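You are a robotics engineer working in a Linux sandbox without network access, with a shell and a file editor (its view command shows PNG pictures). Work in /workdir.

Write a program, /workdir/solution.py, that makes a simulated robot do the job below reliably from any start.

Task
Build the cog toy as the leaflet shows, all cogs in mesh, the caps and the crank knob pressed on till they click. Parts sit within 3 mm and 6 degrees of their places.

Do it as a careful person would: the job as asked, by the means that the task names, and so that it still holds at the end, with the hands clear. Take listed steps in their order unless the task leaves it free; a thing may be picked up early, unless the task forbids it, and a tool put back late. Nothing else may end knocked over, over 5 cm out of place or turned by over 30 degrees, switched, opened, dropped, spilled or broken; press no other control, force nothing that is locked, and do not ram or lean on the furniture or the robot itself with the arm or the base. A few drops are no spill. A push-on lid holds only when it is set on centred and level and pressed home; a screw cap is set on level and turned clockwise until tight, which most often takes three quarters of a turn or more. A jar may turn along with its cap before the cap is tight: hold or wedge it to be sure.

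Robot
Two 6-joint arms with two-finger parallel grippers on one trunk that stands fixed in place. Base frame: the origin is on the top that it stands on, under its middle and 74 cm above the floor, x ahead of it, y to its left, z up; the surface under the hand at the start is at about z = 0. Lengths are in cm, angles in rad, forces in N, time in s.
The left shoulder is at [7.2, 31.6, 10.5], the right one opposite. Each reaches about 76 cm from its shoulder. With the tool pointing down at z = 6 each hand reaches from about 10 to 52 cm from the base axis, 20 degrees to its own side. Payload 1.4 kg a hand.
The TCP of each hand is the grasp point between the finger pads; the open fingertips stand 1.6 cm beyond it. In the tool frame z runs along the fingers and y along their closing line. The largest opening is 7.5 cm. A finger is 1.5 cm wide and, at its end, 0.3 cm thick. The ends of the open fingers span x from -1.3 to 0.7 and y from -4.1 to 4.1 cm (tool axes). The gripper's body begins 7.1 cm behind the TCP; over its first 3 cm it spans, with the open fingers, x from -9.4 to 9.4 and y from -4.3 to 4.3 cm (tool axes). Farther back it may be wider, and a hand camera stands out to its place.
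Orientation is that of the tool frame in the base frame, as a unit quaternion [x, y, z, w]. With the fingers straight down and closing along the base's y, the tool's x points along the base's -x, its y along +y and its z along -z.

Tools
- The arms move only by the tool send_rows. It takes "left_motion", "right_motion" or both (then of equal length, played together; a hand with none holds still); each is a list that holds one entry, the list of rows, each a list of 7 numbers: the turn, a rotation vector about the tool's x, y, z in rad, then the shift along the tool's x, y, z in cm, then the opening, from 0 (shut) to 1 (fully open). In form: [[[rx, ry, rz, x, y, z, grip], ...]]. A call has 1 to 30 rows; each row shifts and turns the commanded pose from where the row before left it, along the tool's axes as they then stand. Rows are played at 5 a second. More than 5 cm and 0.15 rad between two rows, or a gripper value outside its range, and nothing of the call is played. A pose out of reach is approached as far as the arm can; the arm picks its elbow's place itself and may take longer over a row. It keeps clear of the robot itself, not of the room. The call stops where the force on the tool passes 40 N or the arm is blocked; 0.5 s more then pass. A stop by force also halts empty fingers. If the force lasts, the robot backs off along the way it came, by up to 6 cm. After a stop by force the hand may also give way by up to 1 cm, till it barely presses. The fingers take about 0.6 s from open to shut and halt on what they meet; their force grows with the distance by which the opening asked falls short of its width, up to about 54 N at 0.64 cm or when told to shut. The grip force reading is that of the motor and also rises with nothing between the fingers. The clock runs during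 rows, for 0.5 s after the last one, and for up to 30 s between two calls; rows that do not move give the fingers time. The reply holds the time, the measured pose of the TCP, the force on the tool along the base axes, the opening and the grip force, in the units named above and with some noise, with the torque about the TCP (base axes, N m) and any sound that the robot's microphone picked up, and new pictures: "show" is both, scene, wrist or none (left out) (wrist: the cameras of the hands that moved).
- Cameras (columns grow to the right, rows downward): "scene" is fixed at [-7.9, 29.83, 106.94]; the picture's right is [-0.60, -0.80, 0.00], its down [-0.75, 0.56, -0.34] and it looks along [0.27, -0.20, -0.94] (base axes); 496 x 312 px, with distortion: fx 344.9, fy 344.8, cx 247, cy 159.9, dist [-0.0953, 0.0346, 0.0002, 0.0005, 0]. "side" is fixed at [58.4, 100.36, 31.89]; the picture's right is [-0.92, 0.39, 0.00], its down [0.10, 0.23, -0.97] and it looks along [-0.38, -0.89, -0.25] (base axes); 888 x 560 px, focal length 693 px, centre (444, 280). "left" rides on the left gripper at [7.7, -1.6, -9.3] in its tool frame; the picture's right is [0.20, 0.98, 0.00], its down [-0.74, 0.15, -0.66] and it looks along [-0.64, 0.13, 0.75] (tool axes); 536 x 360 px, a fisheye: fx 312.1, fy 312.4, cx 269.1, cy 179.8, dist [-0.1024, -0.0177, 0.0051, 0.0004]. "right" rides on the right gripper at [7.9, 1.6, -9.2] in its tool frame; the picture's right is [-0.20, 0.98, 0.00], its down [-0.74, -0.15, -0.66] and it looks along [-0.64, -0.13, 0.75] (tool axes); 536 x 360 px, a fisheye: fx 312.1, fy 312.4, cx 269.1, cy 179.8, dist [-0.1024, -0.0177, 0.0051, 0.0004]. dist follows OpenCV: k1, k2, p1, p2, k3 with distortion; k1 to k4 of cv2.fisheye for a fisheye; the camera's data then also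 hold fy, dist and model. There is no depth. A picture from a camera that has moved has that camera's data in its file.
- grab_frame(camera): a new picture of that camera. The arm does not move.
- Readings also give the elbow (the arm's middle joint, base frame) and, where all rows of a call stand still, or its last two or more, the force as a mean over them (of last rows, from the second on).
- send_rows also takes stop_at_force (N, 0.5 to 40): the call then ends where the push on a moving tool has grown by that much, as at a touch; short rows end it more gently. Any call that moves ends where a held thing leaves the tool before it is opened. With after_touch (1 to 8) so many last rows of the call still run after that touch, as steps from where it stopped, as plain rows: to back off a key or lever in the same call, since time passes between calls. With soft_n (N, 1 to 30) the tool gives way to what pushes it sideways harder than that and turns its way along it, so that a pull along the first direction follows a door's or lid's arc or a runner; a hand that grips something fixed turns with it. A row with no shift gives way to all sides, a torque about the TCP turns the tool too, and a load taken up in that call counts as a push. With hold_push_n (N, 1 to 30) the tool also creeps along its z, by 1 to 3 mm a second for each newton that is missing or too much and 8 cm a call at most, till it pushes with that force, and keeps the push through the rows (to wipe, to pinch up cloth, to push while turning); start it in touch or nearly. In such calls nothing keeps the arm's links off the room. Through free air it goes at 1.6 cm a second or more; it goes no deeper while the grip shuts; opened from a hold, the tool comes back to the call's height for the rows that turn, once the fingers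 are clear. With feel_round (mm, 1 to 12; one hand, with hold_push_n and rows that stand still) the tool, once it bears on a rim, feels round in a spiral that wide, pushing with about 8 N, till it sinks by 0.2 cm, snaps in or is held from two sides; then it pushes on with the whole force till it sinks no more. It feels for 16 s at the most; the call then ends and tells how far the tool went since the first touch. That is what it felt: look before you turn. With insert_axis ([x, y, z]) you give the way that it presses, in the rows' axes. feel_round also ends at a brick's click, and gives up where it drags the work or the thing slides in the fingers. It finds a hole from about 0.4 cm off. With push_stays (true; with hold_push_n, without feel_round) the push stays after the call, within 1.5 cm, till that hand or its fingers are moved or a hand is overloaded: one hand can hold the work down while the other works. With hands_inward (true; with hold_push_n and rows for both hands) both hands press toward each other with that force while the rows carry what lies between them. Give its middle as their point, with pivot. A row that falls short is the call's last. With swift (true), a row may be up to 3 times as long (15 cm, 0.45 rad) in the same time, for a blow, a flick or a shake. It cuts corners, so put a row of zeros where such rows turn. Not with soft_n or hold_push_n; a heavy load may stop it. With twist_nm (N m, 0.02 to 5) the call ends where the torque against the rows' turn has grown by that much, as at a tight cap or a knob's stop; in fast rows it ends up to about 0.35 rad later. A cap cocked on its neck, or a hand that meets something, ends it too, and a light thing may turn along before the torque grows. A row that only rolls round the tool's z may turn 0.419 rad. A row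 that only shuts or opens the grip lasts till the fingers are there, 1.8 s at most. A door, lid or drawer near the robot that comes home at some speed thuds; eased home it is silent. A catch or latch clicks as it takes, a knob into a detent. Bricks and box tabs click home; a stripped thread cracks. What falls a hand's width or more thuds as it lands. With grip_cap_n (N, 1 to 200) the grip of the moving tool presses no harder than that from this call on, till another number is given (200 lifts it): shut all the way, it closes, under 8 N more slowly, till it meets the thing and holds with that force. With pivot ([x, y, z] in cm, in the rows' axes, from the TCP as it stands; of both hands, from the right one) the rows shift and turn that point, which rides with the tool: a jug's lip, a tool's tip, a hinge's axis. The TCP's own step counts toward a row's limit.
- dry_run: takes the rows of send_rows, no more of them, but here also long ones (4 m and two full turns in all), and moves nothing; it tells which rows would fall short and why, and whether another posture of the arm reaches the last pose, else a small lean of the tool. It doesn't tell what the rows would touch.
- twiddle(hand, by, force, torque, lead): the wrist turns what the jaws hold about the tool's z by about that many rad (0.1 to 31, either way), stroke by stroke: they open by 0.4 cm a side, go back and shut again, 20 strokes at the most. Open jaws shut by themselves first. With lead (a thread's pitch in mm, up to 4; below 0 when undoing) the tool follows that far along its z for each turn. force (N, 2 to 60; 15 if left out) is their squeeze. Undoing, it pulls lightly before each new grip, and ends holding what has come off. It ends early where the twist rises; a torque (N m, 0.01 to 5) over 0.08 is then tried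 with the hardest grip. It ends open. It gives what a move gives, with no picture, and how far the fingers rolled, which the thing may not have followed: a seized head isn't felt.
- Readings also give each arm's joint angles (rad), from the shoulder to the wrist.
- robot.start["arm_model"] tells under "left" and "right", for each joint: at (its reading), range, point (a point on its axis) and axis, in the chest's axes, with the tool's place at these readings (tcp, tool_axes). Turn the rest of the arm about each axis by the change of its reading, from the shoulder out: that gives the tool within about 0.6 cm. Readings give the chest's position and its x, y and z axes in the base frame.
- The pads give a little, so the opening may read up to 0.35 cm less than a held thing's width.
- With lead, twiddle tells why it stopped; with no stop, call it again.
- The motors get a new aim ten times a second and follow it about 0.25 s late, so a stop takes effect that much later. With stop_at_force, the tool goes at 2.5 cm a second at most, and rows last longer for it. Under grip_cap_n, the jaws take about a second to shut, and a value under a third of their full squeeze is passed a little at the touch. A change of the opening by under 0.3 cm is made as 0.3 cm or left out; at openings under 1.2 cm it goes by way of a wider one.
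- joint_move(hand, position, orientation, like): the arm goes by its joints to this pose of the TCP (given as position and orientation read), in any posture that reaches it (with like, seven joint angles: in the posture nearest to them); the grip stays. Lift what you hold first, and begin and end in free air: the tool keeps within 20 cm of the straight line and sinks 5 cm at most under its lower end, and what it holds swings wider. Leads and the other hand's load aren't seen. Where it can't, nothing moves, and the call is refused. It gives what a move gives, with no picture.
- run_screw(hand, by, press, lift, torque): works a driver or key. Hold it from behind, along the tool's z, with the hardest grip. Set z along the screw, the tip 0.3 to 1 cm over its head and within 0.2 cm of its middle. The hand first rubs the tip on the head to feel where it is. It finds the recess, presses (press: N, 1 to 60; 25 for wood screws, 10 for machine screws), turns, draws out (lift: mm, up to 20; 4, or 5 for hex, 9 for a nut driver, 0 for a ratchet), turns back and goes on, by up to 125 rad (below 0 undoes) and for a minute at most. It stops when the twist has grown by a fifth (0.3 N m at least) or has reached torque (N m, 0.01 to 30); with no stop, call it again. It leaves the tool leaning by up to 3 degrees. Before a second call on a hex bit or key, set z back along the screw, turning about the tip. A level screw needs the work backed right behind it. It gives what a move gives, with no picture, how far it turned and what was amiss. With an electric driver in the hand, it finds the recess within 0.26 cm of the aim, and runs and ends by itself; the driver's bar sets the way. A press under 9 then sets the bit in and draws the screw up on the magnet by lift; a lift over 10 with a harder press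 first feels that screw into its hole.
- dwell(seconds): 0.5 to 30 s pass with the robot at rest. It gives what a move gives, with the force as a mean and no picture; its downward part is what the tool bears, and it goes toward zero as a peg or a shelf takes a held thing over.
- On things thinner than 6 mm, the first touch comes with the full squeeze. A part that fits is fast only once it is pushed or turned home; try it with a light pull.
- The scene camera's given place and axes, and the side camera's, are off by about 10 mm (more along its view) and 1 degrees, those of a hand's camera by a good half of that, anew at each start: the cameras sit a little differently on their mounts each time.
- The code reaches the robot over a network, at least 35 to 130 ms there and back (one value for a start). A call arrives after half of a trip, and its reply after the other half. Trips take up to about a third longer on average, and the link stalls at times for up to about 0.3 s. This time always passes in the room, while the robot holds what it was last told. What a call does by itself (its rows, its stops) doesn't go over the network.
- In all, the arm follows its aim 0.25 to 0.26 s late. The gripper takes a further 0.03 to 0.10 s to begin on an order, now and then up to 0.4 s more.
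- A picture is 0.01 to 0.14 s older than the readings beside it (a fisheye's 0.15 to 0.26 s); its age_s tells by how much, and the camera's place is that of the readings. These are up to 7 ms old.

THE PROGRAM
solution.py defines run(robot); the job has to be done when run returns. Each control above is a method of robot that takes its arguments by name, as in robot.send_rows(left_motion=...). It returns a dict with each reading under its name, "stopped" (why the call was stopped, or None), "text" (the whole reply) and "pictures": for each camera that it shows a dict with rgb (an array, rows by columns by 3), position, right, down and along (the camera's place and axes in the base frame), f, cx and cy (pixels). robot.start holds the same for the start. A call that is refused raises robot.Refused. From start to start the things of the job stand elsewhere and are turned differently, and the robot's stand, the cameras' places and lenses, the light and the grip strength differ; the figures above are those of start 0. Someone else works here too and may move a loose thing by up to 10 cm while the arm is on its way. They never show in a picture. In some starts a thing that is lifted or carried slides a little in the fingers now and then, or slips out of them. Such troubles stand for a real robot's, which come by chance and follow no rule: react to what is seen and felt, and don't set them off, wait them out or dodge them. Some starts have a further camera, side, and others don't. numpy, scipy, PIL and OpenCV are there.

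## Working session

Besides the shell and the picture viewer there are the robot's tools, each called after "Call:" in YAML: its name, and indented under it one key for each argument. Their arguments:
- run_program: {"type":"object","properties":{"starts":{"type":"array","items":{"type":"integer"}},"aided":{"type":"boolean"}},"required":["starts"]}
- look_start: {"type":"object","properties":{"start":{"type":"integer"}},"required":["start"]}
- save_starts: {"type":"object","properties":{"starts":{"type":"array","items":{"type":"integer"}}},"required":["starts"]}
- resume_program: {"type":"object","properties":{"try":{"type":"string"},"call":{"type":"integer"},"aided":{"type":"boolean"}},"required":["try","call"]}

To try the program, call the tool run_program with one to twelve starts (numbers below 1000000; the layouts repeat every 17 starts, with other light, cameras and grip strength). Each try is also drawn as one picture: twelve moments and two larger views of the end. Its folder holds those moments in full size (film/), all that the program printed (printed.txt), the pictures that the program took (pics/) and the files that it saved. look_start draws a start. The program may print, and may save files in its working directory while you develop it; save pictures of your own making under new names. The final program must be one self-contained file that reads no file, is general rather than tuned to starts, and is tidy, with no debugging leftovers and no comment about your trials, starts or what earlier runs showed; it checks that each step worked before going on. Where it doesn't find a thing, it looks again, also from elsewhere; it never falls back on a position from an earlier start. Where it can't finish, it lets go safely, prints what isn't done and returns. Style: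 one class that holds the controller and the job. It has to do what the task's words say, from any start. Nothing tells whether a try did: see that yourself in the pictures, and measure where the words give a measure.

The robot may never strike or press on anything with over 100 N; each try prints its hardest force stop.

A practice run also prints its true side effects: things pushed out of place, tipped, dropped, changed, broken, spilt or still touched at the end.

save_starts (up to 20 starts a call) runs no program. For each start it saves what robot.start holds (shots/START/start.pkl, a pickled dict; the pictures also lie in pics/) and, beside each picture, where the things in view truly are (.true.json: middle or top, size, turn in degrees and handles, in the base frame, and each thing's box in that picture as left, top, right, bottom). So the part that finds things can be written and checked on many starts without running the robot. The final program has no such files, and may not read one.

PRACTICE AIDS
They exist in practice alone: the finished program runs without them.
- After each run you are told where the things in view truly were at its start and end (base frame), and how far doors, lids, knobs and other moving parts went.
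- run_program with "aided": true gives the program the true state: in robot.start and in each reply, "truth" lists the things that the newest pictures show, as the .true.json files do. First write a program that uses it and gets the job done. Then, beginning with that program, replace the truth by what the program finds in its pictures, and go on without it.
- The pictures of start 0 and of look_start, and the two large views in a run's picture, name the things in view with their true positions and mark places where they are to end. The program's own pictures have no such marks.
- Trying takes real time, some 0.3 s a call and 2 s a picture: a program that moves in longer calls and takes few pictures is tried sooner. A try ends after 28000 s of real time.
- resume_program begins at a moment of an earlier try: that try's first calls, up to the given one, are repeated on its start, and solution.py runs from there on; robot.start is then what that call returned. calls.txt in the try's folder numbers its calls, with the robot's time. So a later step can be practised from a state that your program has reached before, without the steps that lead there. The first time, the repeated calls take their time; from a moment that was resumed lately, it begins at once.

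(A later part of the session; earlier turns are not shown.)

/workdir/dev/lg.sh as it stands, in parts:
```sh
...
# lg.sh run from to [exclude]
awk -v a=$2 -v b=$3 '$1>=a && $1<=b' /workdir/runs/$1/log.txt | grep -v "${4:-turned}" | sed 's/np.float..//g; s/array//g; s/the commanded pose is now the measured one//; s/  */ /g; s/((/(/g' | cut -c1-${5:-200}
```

```bash
cd /workdir; cat src/c_1look.py
```

```text
    # ------------------------------------------------------------ pictures

    def snapshot(self, hand):
        """A view from the hand's camera, with the hand at rest."""
        if hand.name not in (self.reply.get('pictures') or {}):
            self.play_rows(hand, still=1, show='wrist')
        picture = self.reply['pictures'][hand.name]
        axes = np.array([picture['right'], picture['down'], picture['along']], float).T
        camera = pose(picture['position'], Rotation.from_matrix(axes).as_rotvec())
        shot = Record(index=hand.index, foot=hand.foot, angles=hand.angles, play=hand.play,
                      torques=gravity_torques(hand.angles),
                      mount=inv(forward(hand.foot, hand.angles)) @ camera)
        if hand.mount is None:
            hand.mount = inv(hand.reading) @ camera
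            hand.lens = {key: picture[key] for key in ('f', 'fy', 'cx', 'cy', 'dist')}
        return Record(hand=hand, shot=shot, lens=hand.lens, opening=hand.opening,
                      rgb=np.float32(picture['rgb']), camera=self.camera_of(shot))

    def develop(self, view):
        """Masks the fingers and the picture's dark corners, and names the colours."""
        hand, (rows, columns) = view.hand, view.rgb.shape[:2]
        y, x = np.indices((rows, columns))
        rim = np.hypot(x - view.lens['cx'], y - view.lens['cy']) > .45 * columns
        hidden = np.uint8(rim & (view.rgb.max(2) < 20))
        pieces = [np.linspace(*finger[level:level + 2], 4).reshape(-1, 3)
                  for finger in finger_corners(view.opening) for level in range(3)]
        pieces += [np.array([(x, y + dy, z) for x, z in ((.9, -5.6), (-9, -5), (.9, -8))
                             for dy in (0, 1.5)]) for y in np.arange(-6, 5, 1.5)]
        for piece in pieces:
            outline = cv2.convexHull(np.int32(self.in_hand_pixels(hand, piece)))
            cv2.fillConvexPoly(hidden, outline, 1)
        hidden[[0, -1]] = hidden[:, [0, -1]] = 1
        view.clear = cv2.dilate(hidden, np.ones((7, 7), np.uint8)) == 0
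        view.labels = classify(view.rgb, view.clear, hand.chroma)
        return view

    def look(self, hand):
        return self.develop(self.snapshot(hand))

    def find_fingertips(self, hand, views):
        """The open fingers are what stays dark while all else goes by."""
        light = np.percentile([view.rgb.mean(2) for view in views], 70, axis=0).astype(np.float32)
        light = cv2.resize(light, None, fx=4, fy=4, interpolation=cv2.INTER_CUBIC)
        tips = []
        for finger in finger_corners(FULL_OPENING):
            tip, knee = self.in_hand_pixels(hand, finger[:2, :2].mean(1))
            corner = np.int32(4 * (tip - (55, 55))).clip(0)
            window = light[corner[1]:corner[1] + 520, corner[0]:corner[0] + 440]
            dark = np.uint8(window < np.percentile(window, (2, 70)).mean())
            _, pieces, stats, _ = cv2.connectedComponentsWithStats(dark)
            points = np.argwhere(pieces == 1 + stats[1:, cv2.CC_STAT_AREA].argmax())[:, ::-1]
            outward = points @ unit(tip - knee)
            tips.append((points[outward > outward.max() - 4].mean(0) + corner - 1.5) / 4
                        + .5 * unit(tip - knee))
        hand.tips = np.array(tips)

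    def find_furniture(self, views):
        """The table is the rectangle round the largest patch of its colour. The leaflet's foot
        is a stretch of paper with table before it and at both ends."""
        def pattern(x, y):
            beside = np.abs(y) - LEAFLET.width / 2
            return ((x > 0) & (x < 2) & (beside < 0), (x < 0) & (x > -2) & (beside < 0),
                    (np.abs(x) < 1.5) & (beside > 0) & (beside < 3))
        table = from_above(views, 0, 'table')
        patches = cv2.morphologyEx(np.uint8(table > .6), cv2.MORPH_OPEN, np.ones((5, 5), np.uint8))
        outline = max(cv2.findContours(patches, cv2.RETR_EXTERNAL, cv2.CHAIN_APPROX_SIMPLE)[0],
                      key=cv2.contourArea)
        self.table = cv2.boxPoints(cv2.minAreaRect(outline)) * 2 * CELL + MAP_CORNER
        self.log('table', self.table.round().tolist())  #dbg
        layers = [from_above(views, 0, 'white'), table, table / 2]
        score, frame = best_rectangle(layers, pattern, np.arange(-70, 71, 2) * DEG)
        self.log('leaflet', score, frame[:2, 3], heading(frame) / DEG)  #dbg
        if score > 1.6:
            self.leaflet = frame
        self.furniture = self.map_furniture()

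    # ------------------------------------------------------------ the board

    def toy(self, without=None):
        """The board's solids with those of the parts on it, in the board's frame."""
        return self.models['board'] + [body for part in self.fitted_parts() if part is not without
                                       for body in placed(self.models[part.kind], part.seat)]

    def carried(self):
        return [(self.models[hand.held.kind], hand.held.pose) for hand in self.hands if hand.held]

    def fit_slab(self, view, guess, covariance, widths):
        """Fits the board's outline to where the table ends."""
        toy, region = self.toy(), ~shows(view, 'table') * (1 - .5 * ~shows(view, 'wood'))
        return fit(view, toy[:1], guess, covariance, widths, (), region,
                   [(toy[1:], guess)] + self.carried())

    def fit_toy(self, view, guess, covariance, widths=(6, 3)):
        """Fits the board with all that is on it, starting from a guess and from its outline."""
        outline = self.fit_slab(view, guess, covariance, widths)
        fits = [fit(view, self.toy(), start, covariance, fine=(6, 4, 2.5, 1.5, 1.2), others=self.carried())
                for start in [guess] + ([outline.pose] if outline else [])]
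        return max(filter(None, fits), key=lambda found: found.support, default=None)

    def find_board(self, views):
        """Finds the board anew and calibrates the arms on it, from rough to fine."""
        def pattern(x, y):
            out = np.maximum(np.abs(x) - BOARD.length / 2, np.abs(y) - BOARD.width / 2)
            return out < 0, (out > 0) & (out < 3)
        colours = {'wood'} | {KINDS[part.kind].colour for part in self.fitted_parts()} - {'white', 'black'}
        layers = [from_above(views, 1.5, *colours), from_above(views, 1.5, 'table')]
        score, frame = best_rectangle(layers, pattern, np.arange(0, 180, 4) * DEG)
        if score < 1.05:
            raise RuntimeError('the board is not in sight')
        board, earlier = Record(pose=frame), self.sightings
        inner = apply(frame, np.c_[board_outline() * .8, np.full(len(board_outline()), BOARD.height)])
        cover = [lookup(shows(view, *colours), pixels_of(view, inner)).mean() for view in views]
        good = [views[i] for i in np.argsort(cover)[::-1] if cover[i] > .12]
        for widths, slack in (((45, 30, 20, 12, 8, 5, 3), 20), ((20, 12, 8, 5, 3), 8)):
            self.sightings = list(earlier)
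            for view in good:
                noise = loose(slack / 10, slack / 200) + view_noise(view, board.pose, slack)
                found = self.fit_slab(view, board.pose, noise, widths)
                if found and found.support > .7 and found.count > 30:
                    self.note(view, found, board, found.pose)
                    self.calibrate(2 * (slack > 10), views)
            self.calibrate(4, views)
        turns = [board.pose, board.pose @ about('z', np.pi)]
        fits = [[self.fit_toy(view, guess, view_noise(view, guess, 4)) for view in good] for guess in turns]
        better = np.argmax([sum(found.support for found in row if found) for row in fits])
        board.pose, self.sightings = turns[better], list(earlier)
        for view, found in zip(good, fits[better]):
            if found and found.support > .5 and found.count > 40:
                self.note(view, found, board, found.pose)
        if len(self.sightings) < len(earlier) + 2:
            raise RuntimeError('the board could not be measured')
        self.calibrate(4, views)
        self.board = board

    def fit_seated(self, view, part, board, lift=0.):
        """Fits a part at its seat on the board, free to turn and to sit somewhat higher."""
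        spec = KINDS[part.kind]
        return fit(view, self.models[part.kind], board @ part.seat,
                   loose(.05, .1 * bool(spec.teeth), .03 + lift), (10, 6, 3),
                   region=shows(view, spec.colour), others=[(self.toy(part), board)] + self.carried())

    def locate_board(self, view):
        """Where this view has the board, after reading how its cogs are turned. None if it is
        not where it was."""
        guess = self.board.pose
        noise = loose(.15, .01) + view_noise(view, guess, 2)
        found = self.fit_toy(view, guess, noise, (12, 6, 3))
        if not found:
            return None
        cogs = [part for part in self.fitted_parts() if KINDS[part.kind].teeth]
        for part in cogs:
            cog = self.fit_seated(view, part, found.pose)
            if cog and cog.support > .6 and cog.count > 40:
                turn = heading(inv(found.pose @ part.seat) @ cog.pose)
                self.log('   ', part.kind, 'turned', round(turn / DEG, 1), round(cog.support, 2), cog.count)  #dbg
                part.seat = part.seat @ about('z', turn)
        if cogs:
            found = fit(view, self.toy(), found.pose, noise, others=self.carried()) or found
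        self.log('  board', round(found.support, 2), found.count, gap(found.pose, guess), np.sqrt(np.diag(found.spread))[:3])  #dbg
        if found.support < .55:
            return None
        if norm(gap(found.pose, guess) * (1, 1, 0, 0, 0, 12)) > .7:
            self.board = Record(pose=pose(found.pose[:3, 3] * (1, 1, 0), heading(found.pose) * UP))
        self.note(view, found, self.board, found.pose)
        seen = inv(view.camera) @ found.pose
        self.calibrate(1, [view])
        return view.camera @ seen

    # ------------------------------------------------------------ the loose parts

    def fitted_parts(self):
        return [part for part in self.parts if part.seat is not None]

    def loose_parts(self):
        return [part for part in self.parts if part.seat is None
                and all(part is not hand.held for hand in self.hands)]

    def forget(self, part):
        self.parts = [other for other in self.parts if other is not part]
        self.last_seen[part.kind] = middle_of(part.kind, part.pose) * (1, 1, 0)

    def fit_part(self, view, kind, guess, odd, shift=.6, coarse=(5, 3)):
        """Fits a part that rests flat on the table or, if it is odd, anyhow."""
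        turn = .15 * bool(KINDS[kind].teeth) if abs(guess[2, 2]) > .9 else .4
        noise = loose(shift, turn, .7 * odd, .25 * odd) + view_noise(view, guess, 1.5)
        found = fit(view, self.models[kind], guess, noise, coarse, region=shows(view, KINDS[kind].colour),
                    others=[(self.toy(), self.board.pose)] + self.carried())
        if found:
            found.odd = odd
        return found

    def blobs(self, view, kind, anywhere):
        """The rays toward patches of a part's colour and size; unless it may be anywhere, only
        toward those that have the bare table round them."""
        spec, eye = KINDS[kind], view.camera[:3, 3]
        patch = cv2.morphologyEx(np.uint8(shows(view, spec.colour)), cv2.MORPH_OPEN,
                                 cv2.getStructuringElement(cv2.MORPH_CROSS, (3, 3)))
        taken = [middle_of(kind, self.board.pose @ part.seat) for part in self.fitted_parts()
                 if part.kind == kind]
        taken += [middle_of(kind, hand.held.pose) for hand in self.hands
                  if hand.held and hand.held.kind == kind]
        for outline in cv2.findContours(patch, cv2.RETR_EXTERNAL, cv2.CHAIN_APPROX_NONE)[0]:
            hull = cv2.convexHull(outline)
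            size = cv2.moments(hull)
            if size['m00'] < 25:
                continue
            centre = np.array([size['m10'], size['m01']]) / size['m00']
            ray = view.camera[:3, :3] @ unproject(view.lens, centre)
            if ray[2] > -.3 or any(norm(np.cross(spot - eye, ray)) < spec.radius for spot in taken):
                continue
            spot = eye + ray * (.8 - eye[2]) / ray[2]
            thick = DISC if spec.teeth else min(spec.height, 2.5)
            area = size['m00'] * (norm(spot - eye) / view.lens['f']) ** 2
            expected = np.pi * spec.radius ** 2 * -ray[2] + 2 * spec.radius * thick * norm(ray[:2])
            filled = shows(view, spec.colour)[cv2.fillConvexPoly(0 * patch, hull, 1) > 0].mean()
            around = outline[:, 0] + 5 * unit(outline[:, 0] - centre)
            alone = (lookup(view.clear, around).mean() > .85
                     and lookup(shows(view, 'table'), around).mean() > .6)
            if (.35 < area / expected < 2.6 and filled > (.8 if kind == 'knob' else .45)
                    and height_at(self.furniture, spot) < .5 and (alone or anywhere)):
                yield ray

    def identify(self, view, kind, ray, anywhere):
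        """How a part rests along this ray: the best fit of the ways it could."""
        spec, eye = KINDS[kind], view.camera[:3, 3]
        phases = np.arange(3) * 2 * np.pi / 3 / spec.teeth if spec.teeth else [0]
        flat = [(0, 0, phase) for phase in phases]
        lying = [(yaw, np.pi / 2, 0) for yaw in np.arange(8) * np.pi / 4]
        if spec.teeth:
            other = [(0, np.pi, phase) for phase in phases]
            leaning = [(yaw, lean, phase) for yaw in np.arange(6) * np.pi / 3 for lean in (.4, .8)
                       for phase in phases]
        else:
            other, leaning = (flat if kind == 'knob' else lying), []
        rounds = [(lying if kind == 'knob' else flat, 0, False)]
        if anywhere:
            rounds += [(other, 0, False)]
            spot = apply(inv(self.board.pose), (eye + ray * (2 - eye[2]) / ray[2])[None])[0]
            near = (np.abs(spot[:2]) < np.array([BOARD.length, BOARD.width]) / 2 + spec.radius + 1).all()
            rounds += [(rounds[0][0] + other + leaning, level, True)
                       for level in ((BOARD.height, SEAT + DISC, 0) if near else (0,))]
        best = None
        for ways, level, odd in rounds:
            for yaw, lean, phase in ways:
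                guess = resting(kind, level * UP, yaw, lean) @ about('z', phase)
                spot = eye + ray * (middle_of(kind, guess)[2] - .2 - eye[2]) / ray[2]
                found = self.fit_part(view, kind, pose(spot * (1, 1, 0)) @ guess, odd)
                if found and found.share > (.4 if anywhere else .7):
                    found.score = found.support - .1 * odd
                    best = found if not best or found.score > best.score else best
            if best and best.score > .8:
                break
        return best if best and best.support > .68 else None

    def votes(self, view, kind, frames):
        """What a view says for each of a part's look-alike poses."""
        spec = KINDS[kind]
        if kind == 'red cog':
            top = np.c_[circle(.15, 6) + (PIN.offset, 0), np.full(6, DISC + PIN.height - .15)]
            pixels = pixels_of(view, apply(frames, top))
            pale = np.log((lookup(view.rgb[..., 1], pixels) + 4) / (lookup(view.rgb[..., 0], pixels) + 4))
            clear = lookup(view.clear, pixels).all(1)
            return clear * (pale.mean(1) - np.median(pale[clear]) - .15) if clear.sum() > 5 else 0
        if kind == 'yellow cog':
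            fits = [fit(view, self.models[kind][1:2], frame, loose(.01, .005), fine=(1.5,))
                    for frame in frames[:7]]
            return np.tile([found.support if found else 0 for found in fits], 2)
        if kind not in PRESSED:
            return np.zeros(len(frames)) if spec.teeth else frames[:, 2, 2]
        toward = apply(inv(frames[0]), view.camera[None, :3, 3])[0] - spec.height / 2 * UP
        end, facing = spec.height * (toward[2] > 0), abs(unit(toward)[2]) - .25
        rings = [pixels_of(view, apply(frames[0], np.c_[circle(radius, 12), np.full(12, end)]))
                 for radius in (.12, .68)]
        if facing < 0 or not lookup(view.clear, rings[0]).all():
            return 0
        centre, rim = (np.median(lookup(view.rgb[..., 0], ring)) for ring in rings)
        hollow = np.clip((.78 - centre / (rim + 1)) * 5, -1, 1) * facing * 10 / norm(toward)
        return hollow * np.array((-1, 1) if end else (1, -1))

    def take_sighting(self, view, part, found):
        """Takes a fit as a part's pose; of those that look alike, the one with most votes."""
        frames = nearest_twin(part.kind, found.pose, part.pose) @ twins(part.kind)
        part.votes = part.votes + self.votes(view, part.kind, frames)
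        best = part.votes.argmax()
        part.pose, part.votes, part.odd = frames[best], np.roll(part.votes, -best), found.odd
        part.looks += found.support
        if part.mark and not found.odd and found.pose[2, 2] > .99:
            self.note(view, found, part.mark, nearest_twin(part.kind, found.pose, part.mark.pose))

    def register(self, view, lost=None):
        """Updates the list of loose parts from a view; one kind may be looked for anywhere."""
        for part in self.loose_parts():
            middle = middle_of(part.kind, part.pose)
            pixels = pixels_of(view, middle + np.c_[circle(.5, 8), np.zeros(8)])
            if lookup(shows(view, 'table'), pixels).all() and norm(middle - view.camera[:3, 3]) < 35:
                self.log('  gone', part.kind, middle)  #dbg
                self.forget(part)
        for kind in KINDS:
            if sum(part.kind == kind for part in self.fitted_parts()) == sum(step.kind == kind for step in STEPS):
                continue
            for ray in self.blobs(view, kind, kind == lost):
                found = self.identify(view, kind, ray, kind == lost)
                if found:
                    self.take_sighting(view, self.part_at(kind, found), found)

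    def drop_doubles(self):
        """Of two loose parts at one place, the less often seen is a mistake."""
        kept = []
        for part in sorted(self.loose_parts(), key=lambda part: -part.looks):
            if any(norm(middle_of(part.kind, part.pose) - middle_of(other.kind, other.pose))
                   < max(1.5, KINDS[other.kind].radius, KINDS[part.kind].radius) for other in kept):
                self.log('  double', part.kind, part.pose[:3, 3], part.looks)  #dbg
                self.parts = [other for other in self.parts if other is not part]
            else:
                kept.append(part)

    def part_at(self, kind, found):
        """The loose part that a fit is of: a known one, or a new one."""
        middle = middle_of(kind, found.pose)
        for part in self.loose_parts():
            if part.kind == kind and norm(middle_of(kind, part.pose) - middle) < 1.9:
                return part
        level = pose(middle * (1, 1, 0), heading(found.pose) * UP)
        part = Record(kind=kind, pose=found.pose, odd=found.odd, looks=0., votes=np.zeros(len(twins(kind))),
                      mark=Record(pose=level), seat=None, in_hand=None)
        self.parts.append(part)
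        self.log('  new', kind, middle, posture(found.pose), round(found.support, 2), found.odd)  #dbg
        return part

    def sweep(self, hand):
        """Views that show the hand's half of the table."""
        views, hand.grip = [], 1.
        for stance in SURVEY:
            try:
                self.travel(hand, self.stance(hand, *stance), not views, still=2, show='wrist')
                views.append(self.snapshot(hand))
            except RuntimeError:
                continue
        self.park(hand)
        return views

    def survey(self):
        """Looks over the whole table with both hands, calibrates and lists the things."""
        views = []
        for hand in self.hands:
            own = self.sweep(hand)
            self.find_fingertips(hand, own)
            hand.chroma = table_chroma(own)
            views += own
        self.calibrate(3, views)
        for view in views:
            self.develop(view)
        self.find_board(views)
        self.find_furniture(views)
        for view in views:
            self.register(view)
        self.calibrate(3, views)
        for part in self.parts:
            if part.pose[2, 2] > .99:
                part.pose = nearest_twin(part.kind, part.mark.pose, part.pose)
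        self.drop_doubles()
        self.log('survey', [(p.kind, posture(p.pose), middle_of(p.kind, p.pose)[:2].round(1).tolist(), round(float(p.looks), 1)) for p in self.parts])  #dbg
        return views  #dbg

    def views_of(self, spot, count):
        """Views of a spot from several sides, taken as they are asked for."""
        yaw, tilt, back = (each.ravel() for each in np.meshgrid(
            np.arange(12) * np.pi / 6, np.array([0, 15, 30, 45]) * DEG, (10, 14, 19)))
        tools = pose(spot) @ about('z', yaw) @ about('y', np.pi - tilt) @ pose(np.outer(back, (.35, 0, -1)))
        hands = [hand for hand in self.hands if hand.held] or self.hands
        costs = np.array([self.effort(hand, tools, -1.5, self.heights(), FULL_OPENING, hand.held)
                          for hand in hands]) + (tilt / (25 * DEG)) ** 2 + np.abs(back - 14) / 8
        for _ in range(count):
            which, best = np.unravel_index(costs.argmin(), costs.shape)
            if not np.isfinite(costs.min()):
                return
            costs += 6 * (np.abs(wrap(yaw - yaw[best])) < 1.2)
            costs[1 - which:2 - which] += 1
            hand = hands[which]
            hand.grip = 0. if hand.held else 1.
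            self.park(self.hands[1 - hand.index])
            try:
                self.travel(hand, tools[best], still=3, show='wrist')
            except RuntimeError:
                continue
            yield self.look(hand)
```

```bash
cd /workdir; cat src/c_2job.py; cat src/z_dev.py src/m_main.py
```

```text
    # ------------------------------------------------------------ planning

    @staticmethod
    def grasps(part):
        """Tool poses that would hold a part where it rests."""
        spec, frame, count, shifts = KINDS[part.kind], part.pose, 24, [0]
        tips = spec.tips
        if posture(frame) == 'lying':
            axis = frame[:3, 2]
            side = unit(np.cross(UP, axis))
            frame = pose(middle_of(part.kind, frame))
            frame[:3, :3] = np.c_[axis, side, np.cross(axis, side)]
            count, tips = 2, .15 - spec.radius
            shifts = np.unique(np.array([-1, 0, 1]) * max(0, spec.height / 2 - .85))
        elif posture(frame) == 'inverted':
            frame, tips = frame @ flipped(part.kind), .15
        elif part.kind == 'yellow cog':
            count = PINION.teeth
        yaw, tilt, shift = (each.ravel() for each in np.meshgrid(
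            np.arange(count) * 2 * np.pi / count, TILTS, shifts))
        corners = FINGER[0] - PAD
        drop = (np.outer(np.cos(tilt), corners[:, 2]) + np.outer(np.sin(tilt), corners[:, 0])).max(1)
        return (frame @ pose(np.c_[shift, 0 * shift, drop + tips]) @ about('z', yaw)
                @ about('y', np.pi - tilt) @ pose(-PAD))

    def effort(self, hand, tools, rise, ground, opening, load=None):
        """How awkward it is to move between these poses and so far above them; infinite where
        it can't be done. A hand that already holds a part makes do with smaller margins."""
        least, tight = (1 * DEG, -.4) if hand.held else (3 * DEG, -.1)
        cost = np.full(len(tools), np.inf)
        which = np.flatnonzero(self.leeway(hand, self.angles_for(hand, tools, rounds=0)) > -4 * DEG)
        if len(which):
            low, high = (self.angles_for(hand, raised(tools[which], z), rounds=1) for z in sorted((0, rise)))
            leeway = np.minimum(self.leeway(hand, low), self.leeway(hand, high))
            which, low, high, leeway = (each[leeway > least] for each in (which, low, high, leeway))
        if len(which):
            ends = np.array([low, high])
            room = self.room(hand, ends, ground, opening, load).min(0)
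            wide, body = self.room(hand, low, ground, opening + 1.5, load), body_room(hand.foot, ends).min(0)
            cost[which] = np.where((room > tight) & (body > -1.7),
                                   2 * np.exp(-leeway / (4 * DEG)) + .1 * low[:, 5] ** 2 + low[:, 4] ** 2
                                   + .5 * (wide < -.1) + 2 * (room < -.1) + (2.2 - body).clip(0), np.inf)
            for failed in hand.tried:
                cost[which] += 4 * np.exp(-norm(gap(tools[which], failed) * (.3, .3, .3, 4, 4, 4), axis=1) ** 2)
        return cost

    @staticmethod
    def lift_for(part, ground):
        """How far a part has to go straight up to be free."""
        return max(HOVER, height_at(ground, part.pose[:3, 3]) + 1 - part.pose[2, 3])

    def holds(self, part, ground):
        """The best ways to hold a part, for each hand that can: tool poses in its frame, and costs."""
        for hand in self.hands:
            if hand.held is part:
                return [(hand, inv(part.in_hand)[None], np.zeros(1))]
        tools, options = self.grasps(part), []
        for hand in self.hands:
            cost = self.effort(hand, tools, self.lift_for(part, ground), ground, KINDS[part.kind].width + 1.6)
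            cost += (slant(tools) / (30 * DEG)) ** 2
            which = np.argsort(cost)[:np.isfinite(cost).sum()]
            if len(which):
                options.append((hand, inv(part.pose) @ tools[which], cost[which]))
        return options

    def plans(self, part, goals, rise, ground, on_board):
        """For each group of goals, the least awkward way for one hand to bring a part there."""
        best = [Record(cost=np.inf) for _ in goals]
        for hand, holds, picking in self.holds(part, ground):
            count = min(len(holds), 6000 // goals[..., 0, 0].size + 8) if posture(part.pose) == 'upright' else None
            tools = (goals[:, :, None] @ holds[:count]).reshape(-1, 4, 4)
            cost = self.effort(hand, tools, rise, ground, KINDS[part.kind].width + 1)
            cost += (slant(tools) / ((16 if on_board else 60) * DEG)) ** 2
            cost = cost.reshape(*goals.shape[:2], -1) + picking[:count]
            cost += 12 * np.abs(wrap(slant(goals), np.pi / 2))[..., None]
            for group, table in enumerate(cost):
                goal, hold = np.unravel_index(table.argmin(), table.shape)
                if table.min() < best[group].cost:
                    best[group] = Record(cost=table.min(), hand=hand, hold=holds[hold],
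                                         goal=goals[group, goal], on_board=on_board)
        return best

    def seats(self, step):
        """The poses on the board at which a step's part may end, a cog's in mesh with its mate."""
        spot, teeth = AXLES[step.axle] * (1, 1, 0), KINDS[step.kind].teeth
        fitted = {part.kind: part.seat for part in self.fitted_parts()}
        yaws = np.arange(24) * np.pi / 12
        if step.kind == 'knob':
            spot = apply(fitted['red cog'], np.array([[PIN.offset, 0, 0]]))[0] * (1, 1, 0)
        if step.kind in MATES:
            mate, count = MATES[step.kind]
            line = np.arctan2(*(spot - fitted[mate][:3, 3])[1::-1])
            turned = count * (line - heading(fitted[mate])) - np.pi
            yaws = line + np.pi + (turned + 2 * np.pi * np.arange(teeth)) / teeth
        return pose(spot + step.height * UP, np.outer(yaws, UP))

    @staticmethod
    def span(step):
        """The height of the peg's top over the part's seat, and the height where it is let go."""
        top = PIN.height if step.kind == 'knob' else AXLES[step.axle, 2] - step.height
        return top, max(0., top - KINDS[step.kind].height - .8) if 'spacer' in step.kind else 0.

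    def plan_fitting(self, part, step, ground):
        top, end = self.span(step)
        goals = raised(self.board.pose @ self.seats(step), end)
        return self.plans(part, goals[None], top + 1.6 - end, ground, True)[0]

    def free_spots(self, part, ground):
        """Bare spots on the table, spread out, the roomy ones and those between the arms first."""
        room = cv2.distanceTransform(np.uint8(ground < .3), cv2.DIST_L2, 5) * CELL
        spots = np.dstack([*np.mgrid[9:48:1.5, -48:49:1.5], np.zeros((26, 65))]).reshape(-1, 3)
        spare = height_at(room, spots) - max(KINDS[part.kind].radius, KINDS[part.kind].height / 2)
        reach = np.array([norm(spots - hand.foot, axis=1) for hand in self.hands])
        score = np.minimum(spare, 8) - .4 * (reach.max(0) - 38).clip(0, 12)
        score[(spare < 1.5) | (reach.min(0) < 16) | (reach.min(0) > 46)] = -np.inf
        chosen = []
        while len(chosen) < 20 and np.isfinite(score.max()):
            chosen.append(spots[score.argmax()])
            score[norm(spots - chosen[-1], axis=1) < 8] = -np.inf
        return np.array(chosen).reshape(-1, 3)

    @staticmethod
    def rests(part, spots, how):
        """Poses over each spot from which a part would come to rest in this posture."""
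        spec, now = KINDS[part.kind], posture(part.pose)
        tipping = np.arctan2(spec.radius, spec.height / 2)
        leans = {'upright': 0, 'lying': np.pi / 2, 'inverted': np.pi}[how] + np.zeros(1)
        if how != now or part.odd:
            leans = leans + np.array([0, .33, .44]) * (tipping if how == 'upright' else np.pi / 2 - tipping)
        yaw, lean = (each.ravel() for each in np.meshgrid(np.arange(12) * np.pi / 6, leans))
        return resting(part.kind, spots[:, None], yaw, lean)

    def route(self, part, step):
        """The next move for a part: onto the board, or to a spot from which it gets on better."""
        ground, now = self.heights(without=part), posture(part.pose)
        best = self.plan_fitting(part, step, ground) if now == 'upright' else Record(cost=np.inf)
        spots = self.free_spots(part, ground)
        if best.cost < RELAY + 1 or not len(spots):
            return best
        stages = ['upright', 'lying', 'inverted']
        stage = stages.index(now)
        for how in stages[max(stage - 1, 0):stage + 1]:
            goals = self.rests(part, spots, how)
            if how == now != 'upright':
                goals = goals[:6, :12:3].reshape(-1, 1, 4, 4)
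            for plan in sorted(self.plans(part, goals, HOVER, ground, False), key=lambda plan: plan.cost):
                plan.cost += RELAY + 40 * stages.index(how)
                if plan.cost >= best.cost:
                    break
                spot = middle_of(part.kind, plan.goal) * (1, 1, 0)
                there = Record(**{**vars(part), 'odd': False, 'pose': resting(
                    part.kind, spot, heading(plan.goal), stages.index(how) * np.pi / 2)})
                if how == 'upright':
                    onward = self.plan_fitting(there, step, ground)
                else:
                    onward = self.plans(there, self.rests(there, spot[None], stages[stages.index(how) - 1]),
                                        HOVER, ground, False)[0]
                plan.cost += min(onward.cost, 20 + norm(spot - self.board.pose[:3, 3]) / 4)
                best = plan if plan.cost < best.cost else best
        return best

    def choose(self, step):
        """The part for a step and its next move."""
        parts = [part for part in self.loose_parts() if part.kind == step.kind]
        doubts = [3 / (1 + part.looks) ** 2 - 3 * (part.in_hand is not None) for part in parts]
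        direct = [self.plan_fitting(part, step, self.heights(without=part)).cost
                  if posture(part.pose) == 'upright' else np.inf for part in parts]
        far = [norm(part.pose[:3, 3] - self.board.pose[:3, 3]) / 20 for part in parts]
        for index in np.argsort(np.minimum(direct, 6 + np.array(far)) + doubts):
            plan = self.route(parts[index], step)
            if np.isfinite(plan.cost):
                return parts[index], plan
        raise RuntimeError(f'no hand can take the {step.kind}')

    # ------------------------------------------------------------ handling

    def measure_loose(self, view, part):
        """Measures a part from close by; tells whether it is about where it was thought to be."""
        before = part.pose
        found = self.fit_part(view, part.kind, before, part.odd, .4, (14, 10, 6, 3))
        self.log('  hover', found and (round(found.support, 2), found.count, gap(found.pose, before), np.sqrt(np.diag(found.spread))[:3]), part.votes[:2])  #dbg
        if not found or found.support < .6:
            self.forget(part)
            self.register(view, part.kind)
            return False
        if norm(gap(found.pose, before)[:2]) > .8:
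            part.mark = None
        self.take_sighting(view, part, found)
        seen = inv(view.camera) @ part.pose
        self.calibrate(1, [view])
        part.pose = view.camera @ seen
        return norm(gap(part.pose, before) * (1, 1, 1, 6, 6, 6)) < 1.5

    def pick(self, part, plan):
        hand, spec = plan.hand, KINDS[part.kind]
        lift = self.lift_for(part, self.heights(without=part))
        self.park(self.hands[1 - hand.index])
        hand.grip = min(1., (spec.width + 1.6) / FULL_OPENING)
        self.travel(hand, raised(part.pose @ plan.hold, lift), below=lift, still=3, show='wrist')
        if not self.measure_loose(self.look(hand), part):
            return
        self.close_in(hand, part.pose @ plan.hold, (.9, .1), .2)
        self.set_grip(hand, 0)
        self.log('  gripped', hand.opening)  #dbg
        if not -.5 < hand.opening - spec.width < .35:
            self.set_grip(hand, spec.width + 1.6)
            raise RuntimeError(f'the fingers missed the {part.kind}')
        part.in_hand = inv(self.tool(hand)) @ part.pose
        part.in_hand[1, 3] -= middle_of(part.kind, part.in_hand)[1]
        hand.held, part.mark = part, None
        self.glide(hand, raised(self.tool(hand), lift))

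    def measure_held(self, view, part):
        """Measures how a part sits in the fingers, in which it may have slid or turned."""
        spec, tool = KINDS[part.kind], self.tool(view.hand)
        axes = np.kron(np.eye(2), tool[:3, :3])
        steady = np.array([.15, .04, .1, .012, .015 + .05 * part.odd, .05 * bool(spec.teeth)])
        fits = [fit(view, self.models[part.kind], part.pose, axes * spread ** 2 @ axes.T, coarse,
                    region=shows(view, spec.colour))
                for spread, coarse in ((steady, (6, 3)), (steady + (.3, 0, .3, 0, .12, 0), (20, 12, 6, 3)))]
        self.log('  held', [found and (round(found.support, 2), found.count, gap(found.pose, part.pose) @ axes) for found in fits])  #dbg
        scores = [found.support + bonus if found else 0 for found, bonus in zip(fits, (.15, 0))]
        if max(scores) > .55:
            part.pose = fits[np.argmax(scores)].pose
            part.in_hand = inv(tool) @ part.pose

    def let_go(self, hand, rise, **options):
        hand.held = None
        self.set_grip(hand, hand.opening + 1.1)
        try:
            self.glide(hand, raised(self.tool(hand), rise), **options)
        except RuntimeError:
            self.back_off()

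    def put_down(self, part, plan):
        """Sets a held part on the table, if the picture shows the spot still free."""
        hand, spec = plan.hand, KINDS[part.kind]
        self.travel(hand, raised(plan.goal, HOVER) @ plan.hold, below=HOVER, still=3, show='wrist')
        view = self.look(hand)
        self.measure_held(view, part)
        self.register(view)
        ground, goal = self.heights(), plan.goal @ inv(part.in_hand)
        if not np.isfinite(self.effort(hand, goal[None], HOVER, ground, spec.width + 1, part)[0]):
            raise RuntimeError(f'there is no room to put the {part.kind} down')
        self.close_in(hand, goal, (.7,), 1)
        self.sink(hand, self.tool(hand)[2, 3] - goal[2, 3] + .2)
        lean = np.round(slant(-plan.goal) / (np.pi / 2)) * np.pi / 2
        part.pose = resting(part.kind, middle_of(part.kind, part.pose) * (1, 1, 0), heading(part.pose), lean)
        part.odd = False
        self.let_go(hand, HOVER)

    def line_up(self, part, step, hand, height, twist):
        """Looks at the held part and the board together, and brings it right over its peg."""
        view = self.look(hand)
        self.measure_held(view, part)
        board = self.locate_board(view)
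        if board is None:
            self.find_board(list(self.views_of(self.board.pose[:3, 3], 3)))
            raise RuntimeError('the board was not where it had been')
        seats = board @ self.seats(step)
        seat = seats[(seats[:, :3, 0] @ part.pose[:3, 0]).argmax()]
        if step.kind in MATES:
            seat = seat @ about('z', twist * 2 * np.pi / KINDS[step.kind].teeth)
        else:
            seat = seat @ about('z', wrap(heading(part.pose) - heading(seat)))
        goal = seat @ inv(part.in_hand)
        end = self.span(step)[1]
        if not np.isfinite(self.effort(hand, raised(goal, end)[None], height - end, self.heights(),
                                       KINDS[step.kind].width + 1)[0]):
            raise RuntimeError(f'the {step.kind} can not be put on as it is held')
        self.close_in(hand, goal, (height + .6, height + .3), .09)
        return seat

    def press_home(self, part, hand, seat, top):
        """Presses a cap or the knob on till it clicks; tells whether it did."""
        def on_peg():
            return part.pose[2, 3] < seat[2, 3] + top - .35
        clicks = self.clicks
        self.sink(hand, part.pose[2, 3] - seat[2, 3] + .1)
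        if not on_peg():
            self.feel(hand)
            self.log('  felt', gap(part.pose, seat)[:3])  #dbg
        return self.clicks > clicks or on_peg() and self.press(hand)

    def slide_on(self, part, step, hand, seat, top):
        """Slides a spacer or a cog down its axle; tells whether it got there."""
        def above():
            return part.pose[2, 3] - seat[2, 3]
        if self.sink(hand, above() - top + 1.1) > .65:
            self.feel(hand)
            self.log('  felt', gap(part.pose, seat)[:3])  #dbg
            if above() > top - .6:
                return False
        if step.kind in MATES and above() > .7 and self.sink(hand, above() - .3) > .55:
            return False
        end = self.span(step)[1]
        if above() > end:
            self.sink(hand, above() - end + .1)
        return above() < end + .55

    def put_on(self, part, step, plan):
        """Puts a held part on its peg, and checks in a picture that it sits at its place."""
        hand, top = plan.hand, self.span(step)[0]
        hover = raised(plan.goal, top + 1 - self.span(step)[1]) @ plan.hold
        self.travel(hand, raised(hover, .6), below=top + 1.6 - self.span(step)[1], still=1)
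        for twist in (0, 0, .25, -.25, .5):
            self.glide(hand, hover, still=2, show='wrist')
            seat = self.line_up(part, step, hand, top, twist)
            hover = raised(seat, top + 1) @ inv(part.in_hand)
            if (self.press_home(part, hand, seat, top) if step.kind in PRESSED
                    else self.slide_on(part, step, hand, seat, top)):
                break
            self.glide(hand, raised(self.tool(hand), hover[2, 3] + .6 - self.tool(hand)[2, 3]))
        else:
            raise RuntimeError(f'the {step.kind} does not go on')
        part.seat = self.seats(step)[0]
        part.seat = part.seat @ about('z', heading(part.pose) - heading(self.board.pose @ part.seat))
        self.let_go(hand, hover[2, 3] + .6 - self.tool(hand)[2, 3], still=3, show='wrist')
        if not self.sits(self.look(hand), part) and not any(
                self.sits(view, part) for view in self.views_of((self.board.pose @ part.seat)[:3, 3], 3)):
            part.pose, part.seat = self.board.pose @ part.seat, None
            self.forget(part)
            raise RuntimeError(f'the {step.kind} does not sit at its place')

    def sits(self, view, part):
        board = self.locate_board(view)
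        found = board is not None and self.fit_seated(view, part, board, .3)
        self.log('  check', found and (round(found.support, 2), found.count, gap(found.pose, board @ part.seat)))  #dbg
        return bool(found) and found.support > .45 and norm(gap(found.pose, board @ part.seat)[:3]) < .3

    # ------------------------------------------------------------ the job

    def count_loose(self, kind):
        return sum(part.kind == kind for part in self.loose_parts())

    def search(self, step):
        """Looks for a part of a step's kind where one was last seen and, if no other is known,
        over the whole table."""
        def found(view):
            self.register(view, step.kind)
            return self.count_loose(step.kind) > known
        known, spot = self.count_loose(step.kind), self.last_seen.pop(step.kind, None)
        if spot is not None and any(found(view) for view in self.views_of(spot, 3)) or known:
            return
        for hand in sorted(self.hands, key=lambda hand: -self.tool(hand)[1, 3] * hand.side):
            self.park(self.hands[1 - hand.index])
            if sum(found(self.develop(view)) for view in self.sweep(hand)):
                return
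        if not any(found(view) for view in self.views_of(self.board.pose[:3, 3], 4)):
            raise RuntimeError(f'no {step.kind} is in sight')

    def back_off(self):
        """After a trouble, takes a hand that is down among the things straight up."""
        for hand in self.hands:
            ground = self.heights()
            for _ in range(3):
                if self.room(hand, hand.angles, ground, hand.opening, hand.held) > 1:
                    break
                try:
                    self.glide(hand, raised(self.tool(hand), 2))
                except RuntimeError:
                    break

    def advance(self, step):
        """Makes one move toward the end of a step."""
        held = next((hand.held for hand in self.hands if hand.held), None)
        wanted = sum(later.kind == step.kind for later in STEPS[len(self.fitted_parts()):])
        if not held and self.count_loose(step.kind) < (wanted if step.kind in self.last_seen else 1):
            self.log('== search', step.kind)  #dbg
            self.search(step)
            return
        part, plan = (held, self.route(held, step)) if held else self.choose(step)
        self.log('==', step.kind, step.axle, 'held' if held else 'free', part and (part.pose[:3, 3], posture(part.pose), round(plan.cost, 1)), *((plan.hand.name, 'board' if plan.on_board else plan.goal[:3, 3], 'tilts', round(float(slant(part.pose @ plan.hold) / DEG)), round(float(slant(plan.goal @ plan.hold) / DEG))) if plan and np.isfinite(plan.cost) else ()))  #dbg
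        if not np.isfinite(plan.cost):
            raise RuntimeError(f'there is nowhere to put the {step.kind}')
        plan.hand.tried.append((plan.goal if held else part.pose) @ plan.hold)
        if not held:
            self.pick(part, plan)
        elif plan.on_board:
            self.put_on(part, step, plan)
        else:
            self.put_down(part, plan)
        plan.hand.tried.pop()

    def build(self):
        """Works through the leaflet's steps."""
        while len(self.fitted_parts()) < len(STEPS):
            done, began, troubles = len(self.fitted_parts()), self.reply['time'], []
            for hand in self.hands:
                hand.tried = []
            for _ in range(40):
                self.robot.checkpoint(self)  #dbg
                try:
                    self.advance(STEPS[done])
                except (RuntimeError, self.robot.Refused) as trouble:
                    print(f'trouble: {trouble}')
                    self.log('TROUBLE', trouble)  #dbg
                    troubles.append(str(trouble))
                    self.back_off()
                if len(self.fitted_parts()) > done or self.reply['time'] > began + PATIENCE:
                    break
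            if len(self.fitted_parts()) == done:
                raise RuntimeError(troubles[-1] if troubles else 'no move helped')

    def finish(self):
        """Sets down what a hand still holds and takes both hands out of the way."""
        for hand in self.hands:
            try:
                if hand.held:
                    part, ground = hand.held, self.heights()
                    goals = self.rests(part, self.free_spots(part, ground), posture(part.pose))
                    plan = self.plans(part, goals.reshape(1, -1, 4, 4), HOVER, ground, False)[0]
                    if np.isfinite(plan.cost):
                        self.put_down(part, plan)
                self.park(hand)
            except (RuntimeError, self.robot.Refused) as trouble:
                print(f'trouble with the {hand.name} hand at the end: {trouble}')

    def run(self):
        try:
            if not self.board:  #dbg
                self.survey()  #dbg
            self.build()
        except (RuntimeError, self.robot.Refused) as trouble:
            missing = [f'{step.kind} at axle {step.axle + 1}' for step in STEPS[len(self.fitted_parts()):]]
            print(f'Stopped because {trouble}. Not put on: {", ".join(missing)}.')
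        else:
            print('The cog toy is built.')
        self.finish()


import pickle as _pickle, time as _time, traceback as _tb
np.set_printoptions(precision=2, suppress=True, linewidth=200)


class Recorder:
    def __init__(self, robot):
        self._robot, self.Refused, self.start = robot, robot.Refused, robot.start
        self._file = open('replies.pkl', 'wb')
        self.calls = 0
        self._dump('start', {}, robot.start)

    def _dump(self, name, args, reply):
        if isinstance(reply, dict):
            reply = dict(reply)
            reply['pictures'] = {k: {**p, 'rgb': cv2.imencode('.png', p['rgb'], [cv2.IMWRITE_PNG_COMPRESSION, 1])[1]}
                                 for k, p in (reply.get('pictures') or {}).items()}
        _pickle.dump((name, args, reply), self._file)
        self._file.flush()

    def checkpoint(self, job):
        with open(f'state_{self.calls}.pkl', 'wb') as f:
            _pickle.dump({k: v for k, v in vars(job).items() if k not in ('robot', 'models', 'furniture', 'reply')}, f)

    def __getattr__(self, name):
        def call(**args):
            self.calls += 1
            try:
                reply = getattr(self._robot, name)(**args)
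            except self.Refused as error:
                self._dump(name, args, str(error))
                raise
            self._dump(name, args, reply)
            return reply
        return call


LOG = open('log.txt', 'w')


def restore(job, path):
    vars(job).update(_pickle.load(open(path, 'rb')))
    job.furniture = job.map_furniture()


def run(robot):
    CogToy(Recorder(robot)).run()
```

```bash
cd /workdir/dev; ls ../runs/014_start1; grep -n "==\|TROUBLE" ../runs/014_start1/log.txt | sed 's/np.float..//g; s/array//g' | cut -c1-170 | tail -30
```

```text
calls.txt
film
film.png
log.txt
pics
printed.txt
replies.pkl
solution.py
state_109.pkl
state_117.pkl
state_127.pkl
state_135.pkl
state_146.pkl
state_154.pkl
state_166.pkl
state_172.pkl
state_179.pkl
state_187.pkl
state_199.pkl
state_205.pkl
state_218.pkl
state_224.pkl
state_235.pkl
state_243.pkl
state_254.pkl
state_262.pkl
state_272.pkl
state_280.pkl
state_291.pkl
state_300.pkl
state_303.pkl
state_318.pkl
state_326.pkl
state_333.pkl
state_341.pkl
state_351.pkl
state_359.pkl
state_365.pkl
state_371.pkl
state_380.pkl
state_386.pkl
state_394.pkl
state_44.pkl
state_463.pkl
state_50.pkl
state_526.pkl
state_532.pkl
state_538.pkl
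state_59.pkl
state_602.pkl
state_65.pkl
state_75.pkl
state_81.pkl
state_92.pkl
state_98.pkl
297:243 == cap 0 held (([41.89, 12.49,  3.2 ]), 'upright', (0.3)) left board tilts 0 0
322:254 == cap 1 free (([ 32.96, -46.55,   0.  ]), 'upright', (0.0)) right board tilts 0 0
330:262 == cap 1 held (([ 32.81, -46.35,   2.97]), 'upright', (0.0)) right board tilts 1 0
354:272 == cap 2 free (([45.65, 30.63,  0.  ]), 'upright', (1.5)) left board tilts 12 12
362:280 == cap 2 held (([45.35, 30.56,  2.83]), 'upright', (1.2)) left board tilts 13 13
387:291 == cap 3 free (([ 55.45, -38.21,   0.  ]), 'upright', (1.4)) right board tilts 12 12
395:300 == cap 3 held (([ 55.41, -38.07,   2.86]), 'upright', (0.7)) right board tilts 12 12
404:303 TROUBLE the cap can not be put on as it is held
405:303 == cap 3 held (([ 25.9 , -17.58,   7.47]), 'upright', (4.0)) right board tilts 12 21
433:318 == cap 4 free (([47.32,  9.42,  0.  ]), 'upright', (2.3)) left [13.5  0.   0. ] tilts 10 10
441:326 == cap 4 held (([47.35,  9.51,  3.14]), 'upright', (2.1)) left [13.5  0.   0. ] tilts 10 10
447:333 == cap 4 free (([13.6 ,  0.05,  0.  ]), 'upright', (0.0)) right board tilts 0 0
455:341 == cap 4 held (([13.47,  0.08,  2.97]), 'upright', (0.0)) right board tilts 1 0
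479:351 == knob 0 free (([  9.19, -14.6 ,   0.79]), 'lying', (46.7)) left [26.5 13.5  0.9] tilts 10 10
488:359 TROUBLE there is no clear way
489:359 == knob 0 free (([  9.19, -14.6 ,   0.79]), 'lying', (48.0)) right [26.5 13.5  0.9] tilts 25 25
496:365 == knob 0 held (([  9.28, -15.17,   3.81]), 'lying', (47.2)) right [26.5 13.5  0.9] tilts 25 25
502:371 == knob 0 free (([26.72, 13.81,  0.9 ]), 'lying', (6.6)) left [10.5  -7.13  0.17] tilts 25 54
510:380 == knob 0 held (([26.85, 13.68,  3.66]), 'lying', (5.5)) left [10.5  -7.13  0.17] tilts 26 54
516:386 == knob 0 free (([10.4 , -7.46,  0.  ]), 'upright', (0.4)) right board tilts 0 0
524:394 == knob 0 held (([10.47, -7.27,  3.24]), 'upright', (0.4)) right board tilts 0 0
609:462 TROUBLE the knob does not go on
611:463 == knob 0 held (([30.  , -3.36,  9.1 ]), 'upright', (0.9)) right board tilts 12 12
706:525 TROUBLE the knob does not go on
708:526 == knob 0 held (([30.35, -3.27,  8.78]), 'upright', (2.7)) right [ 21.  -40.5   0. ] tilts 22 21
714:532 == knob 0 free (([ 20.82, -40.45,   0.  ]), 'upright', (0.4)) right board tilts 0 0
721:538 == knob 0 held (([ 20.59, -40.59,   3.17]), 'upright', (0.4)) right board tilts 0 0
819:601 TROUBLE the knob does not go on
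821:602 == knob 0 held (([29.77, -2.55,  8.92]), 'upright', (0.8)) right board tilts 2 1
913:659 TROUBLE the knob does not go on
```

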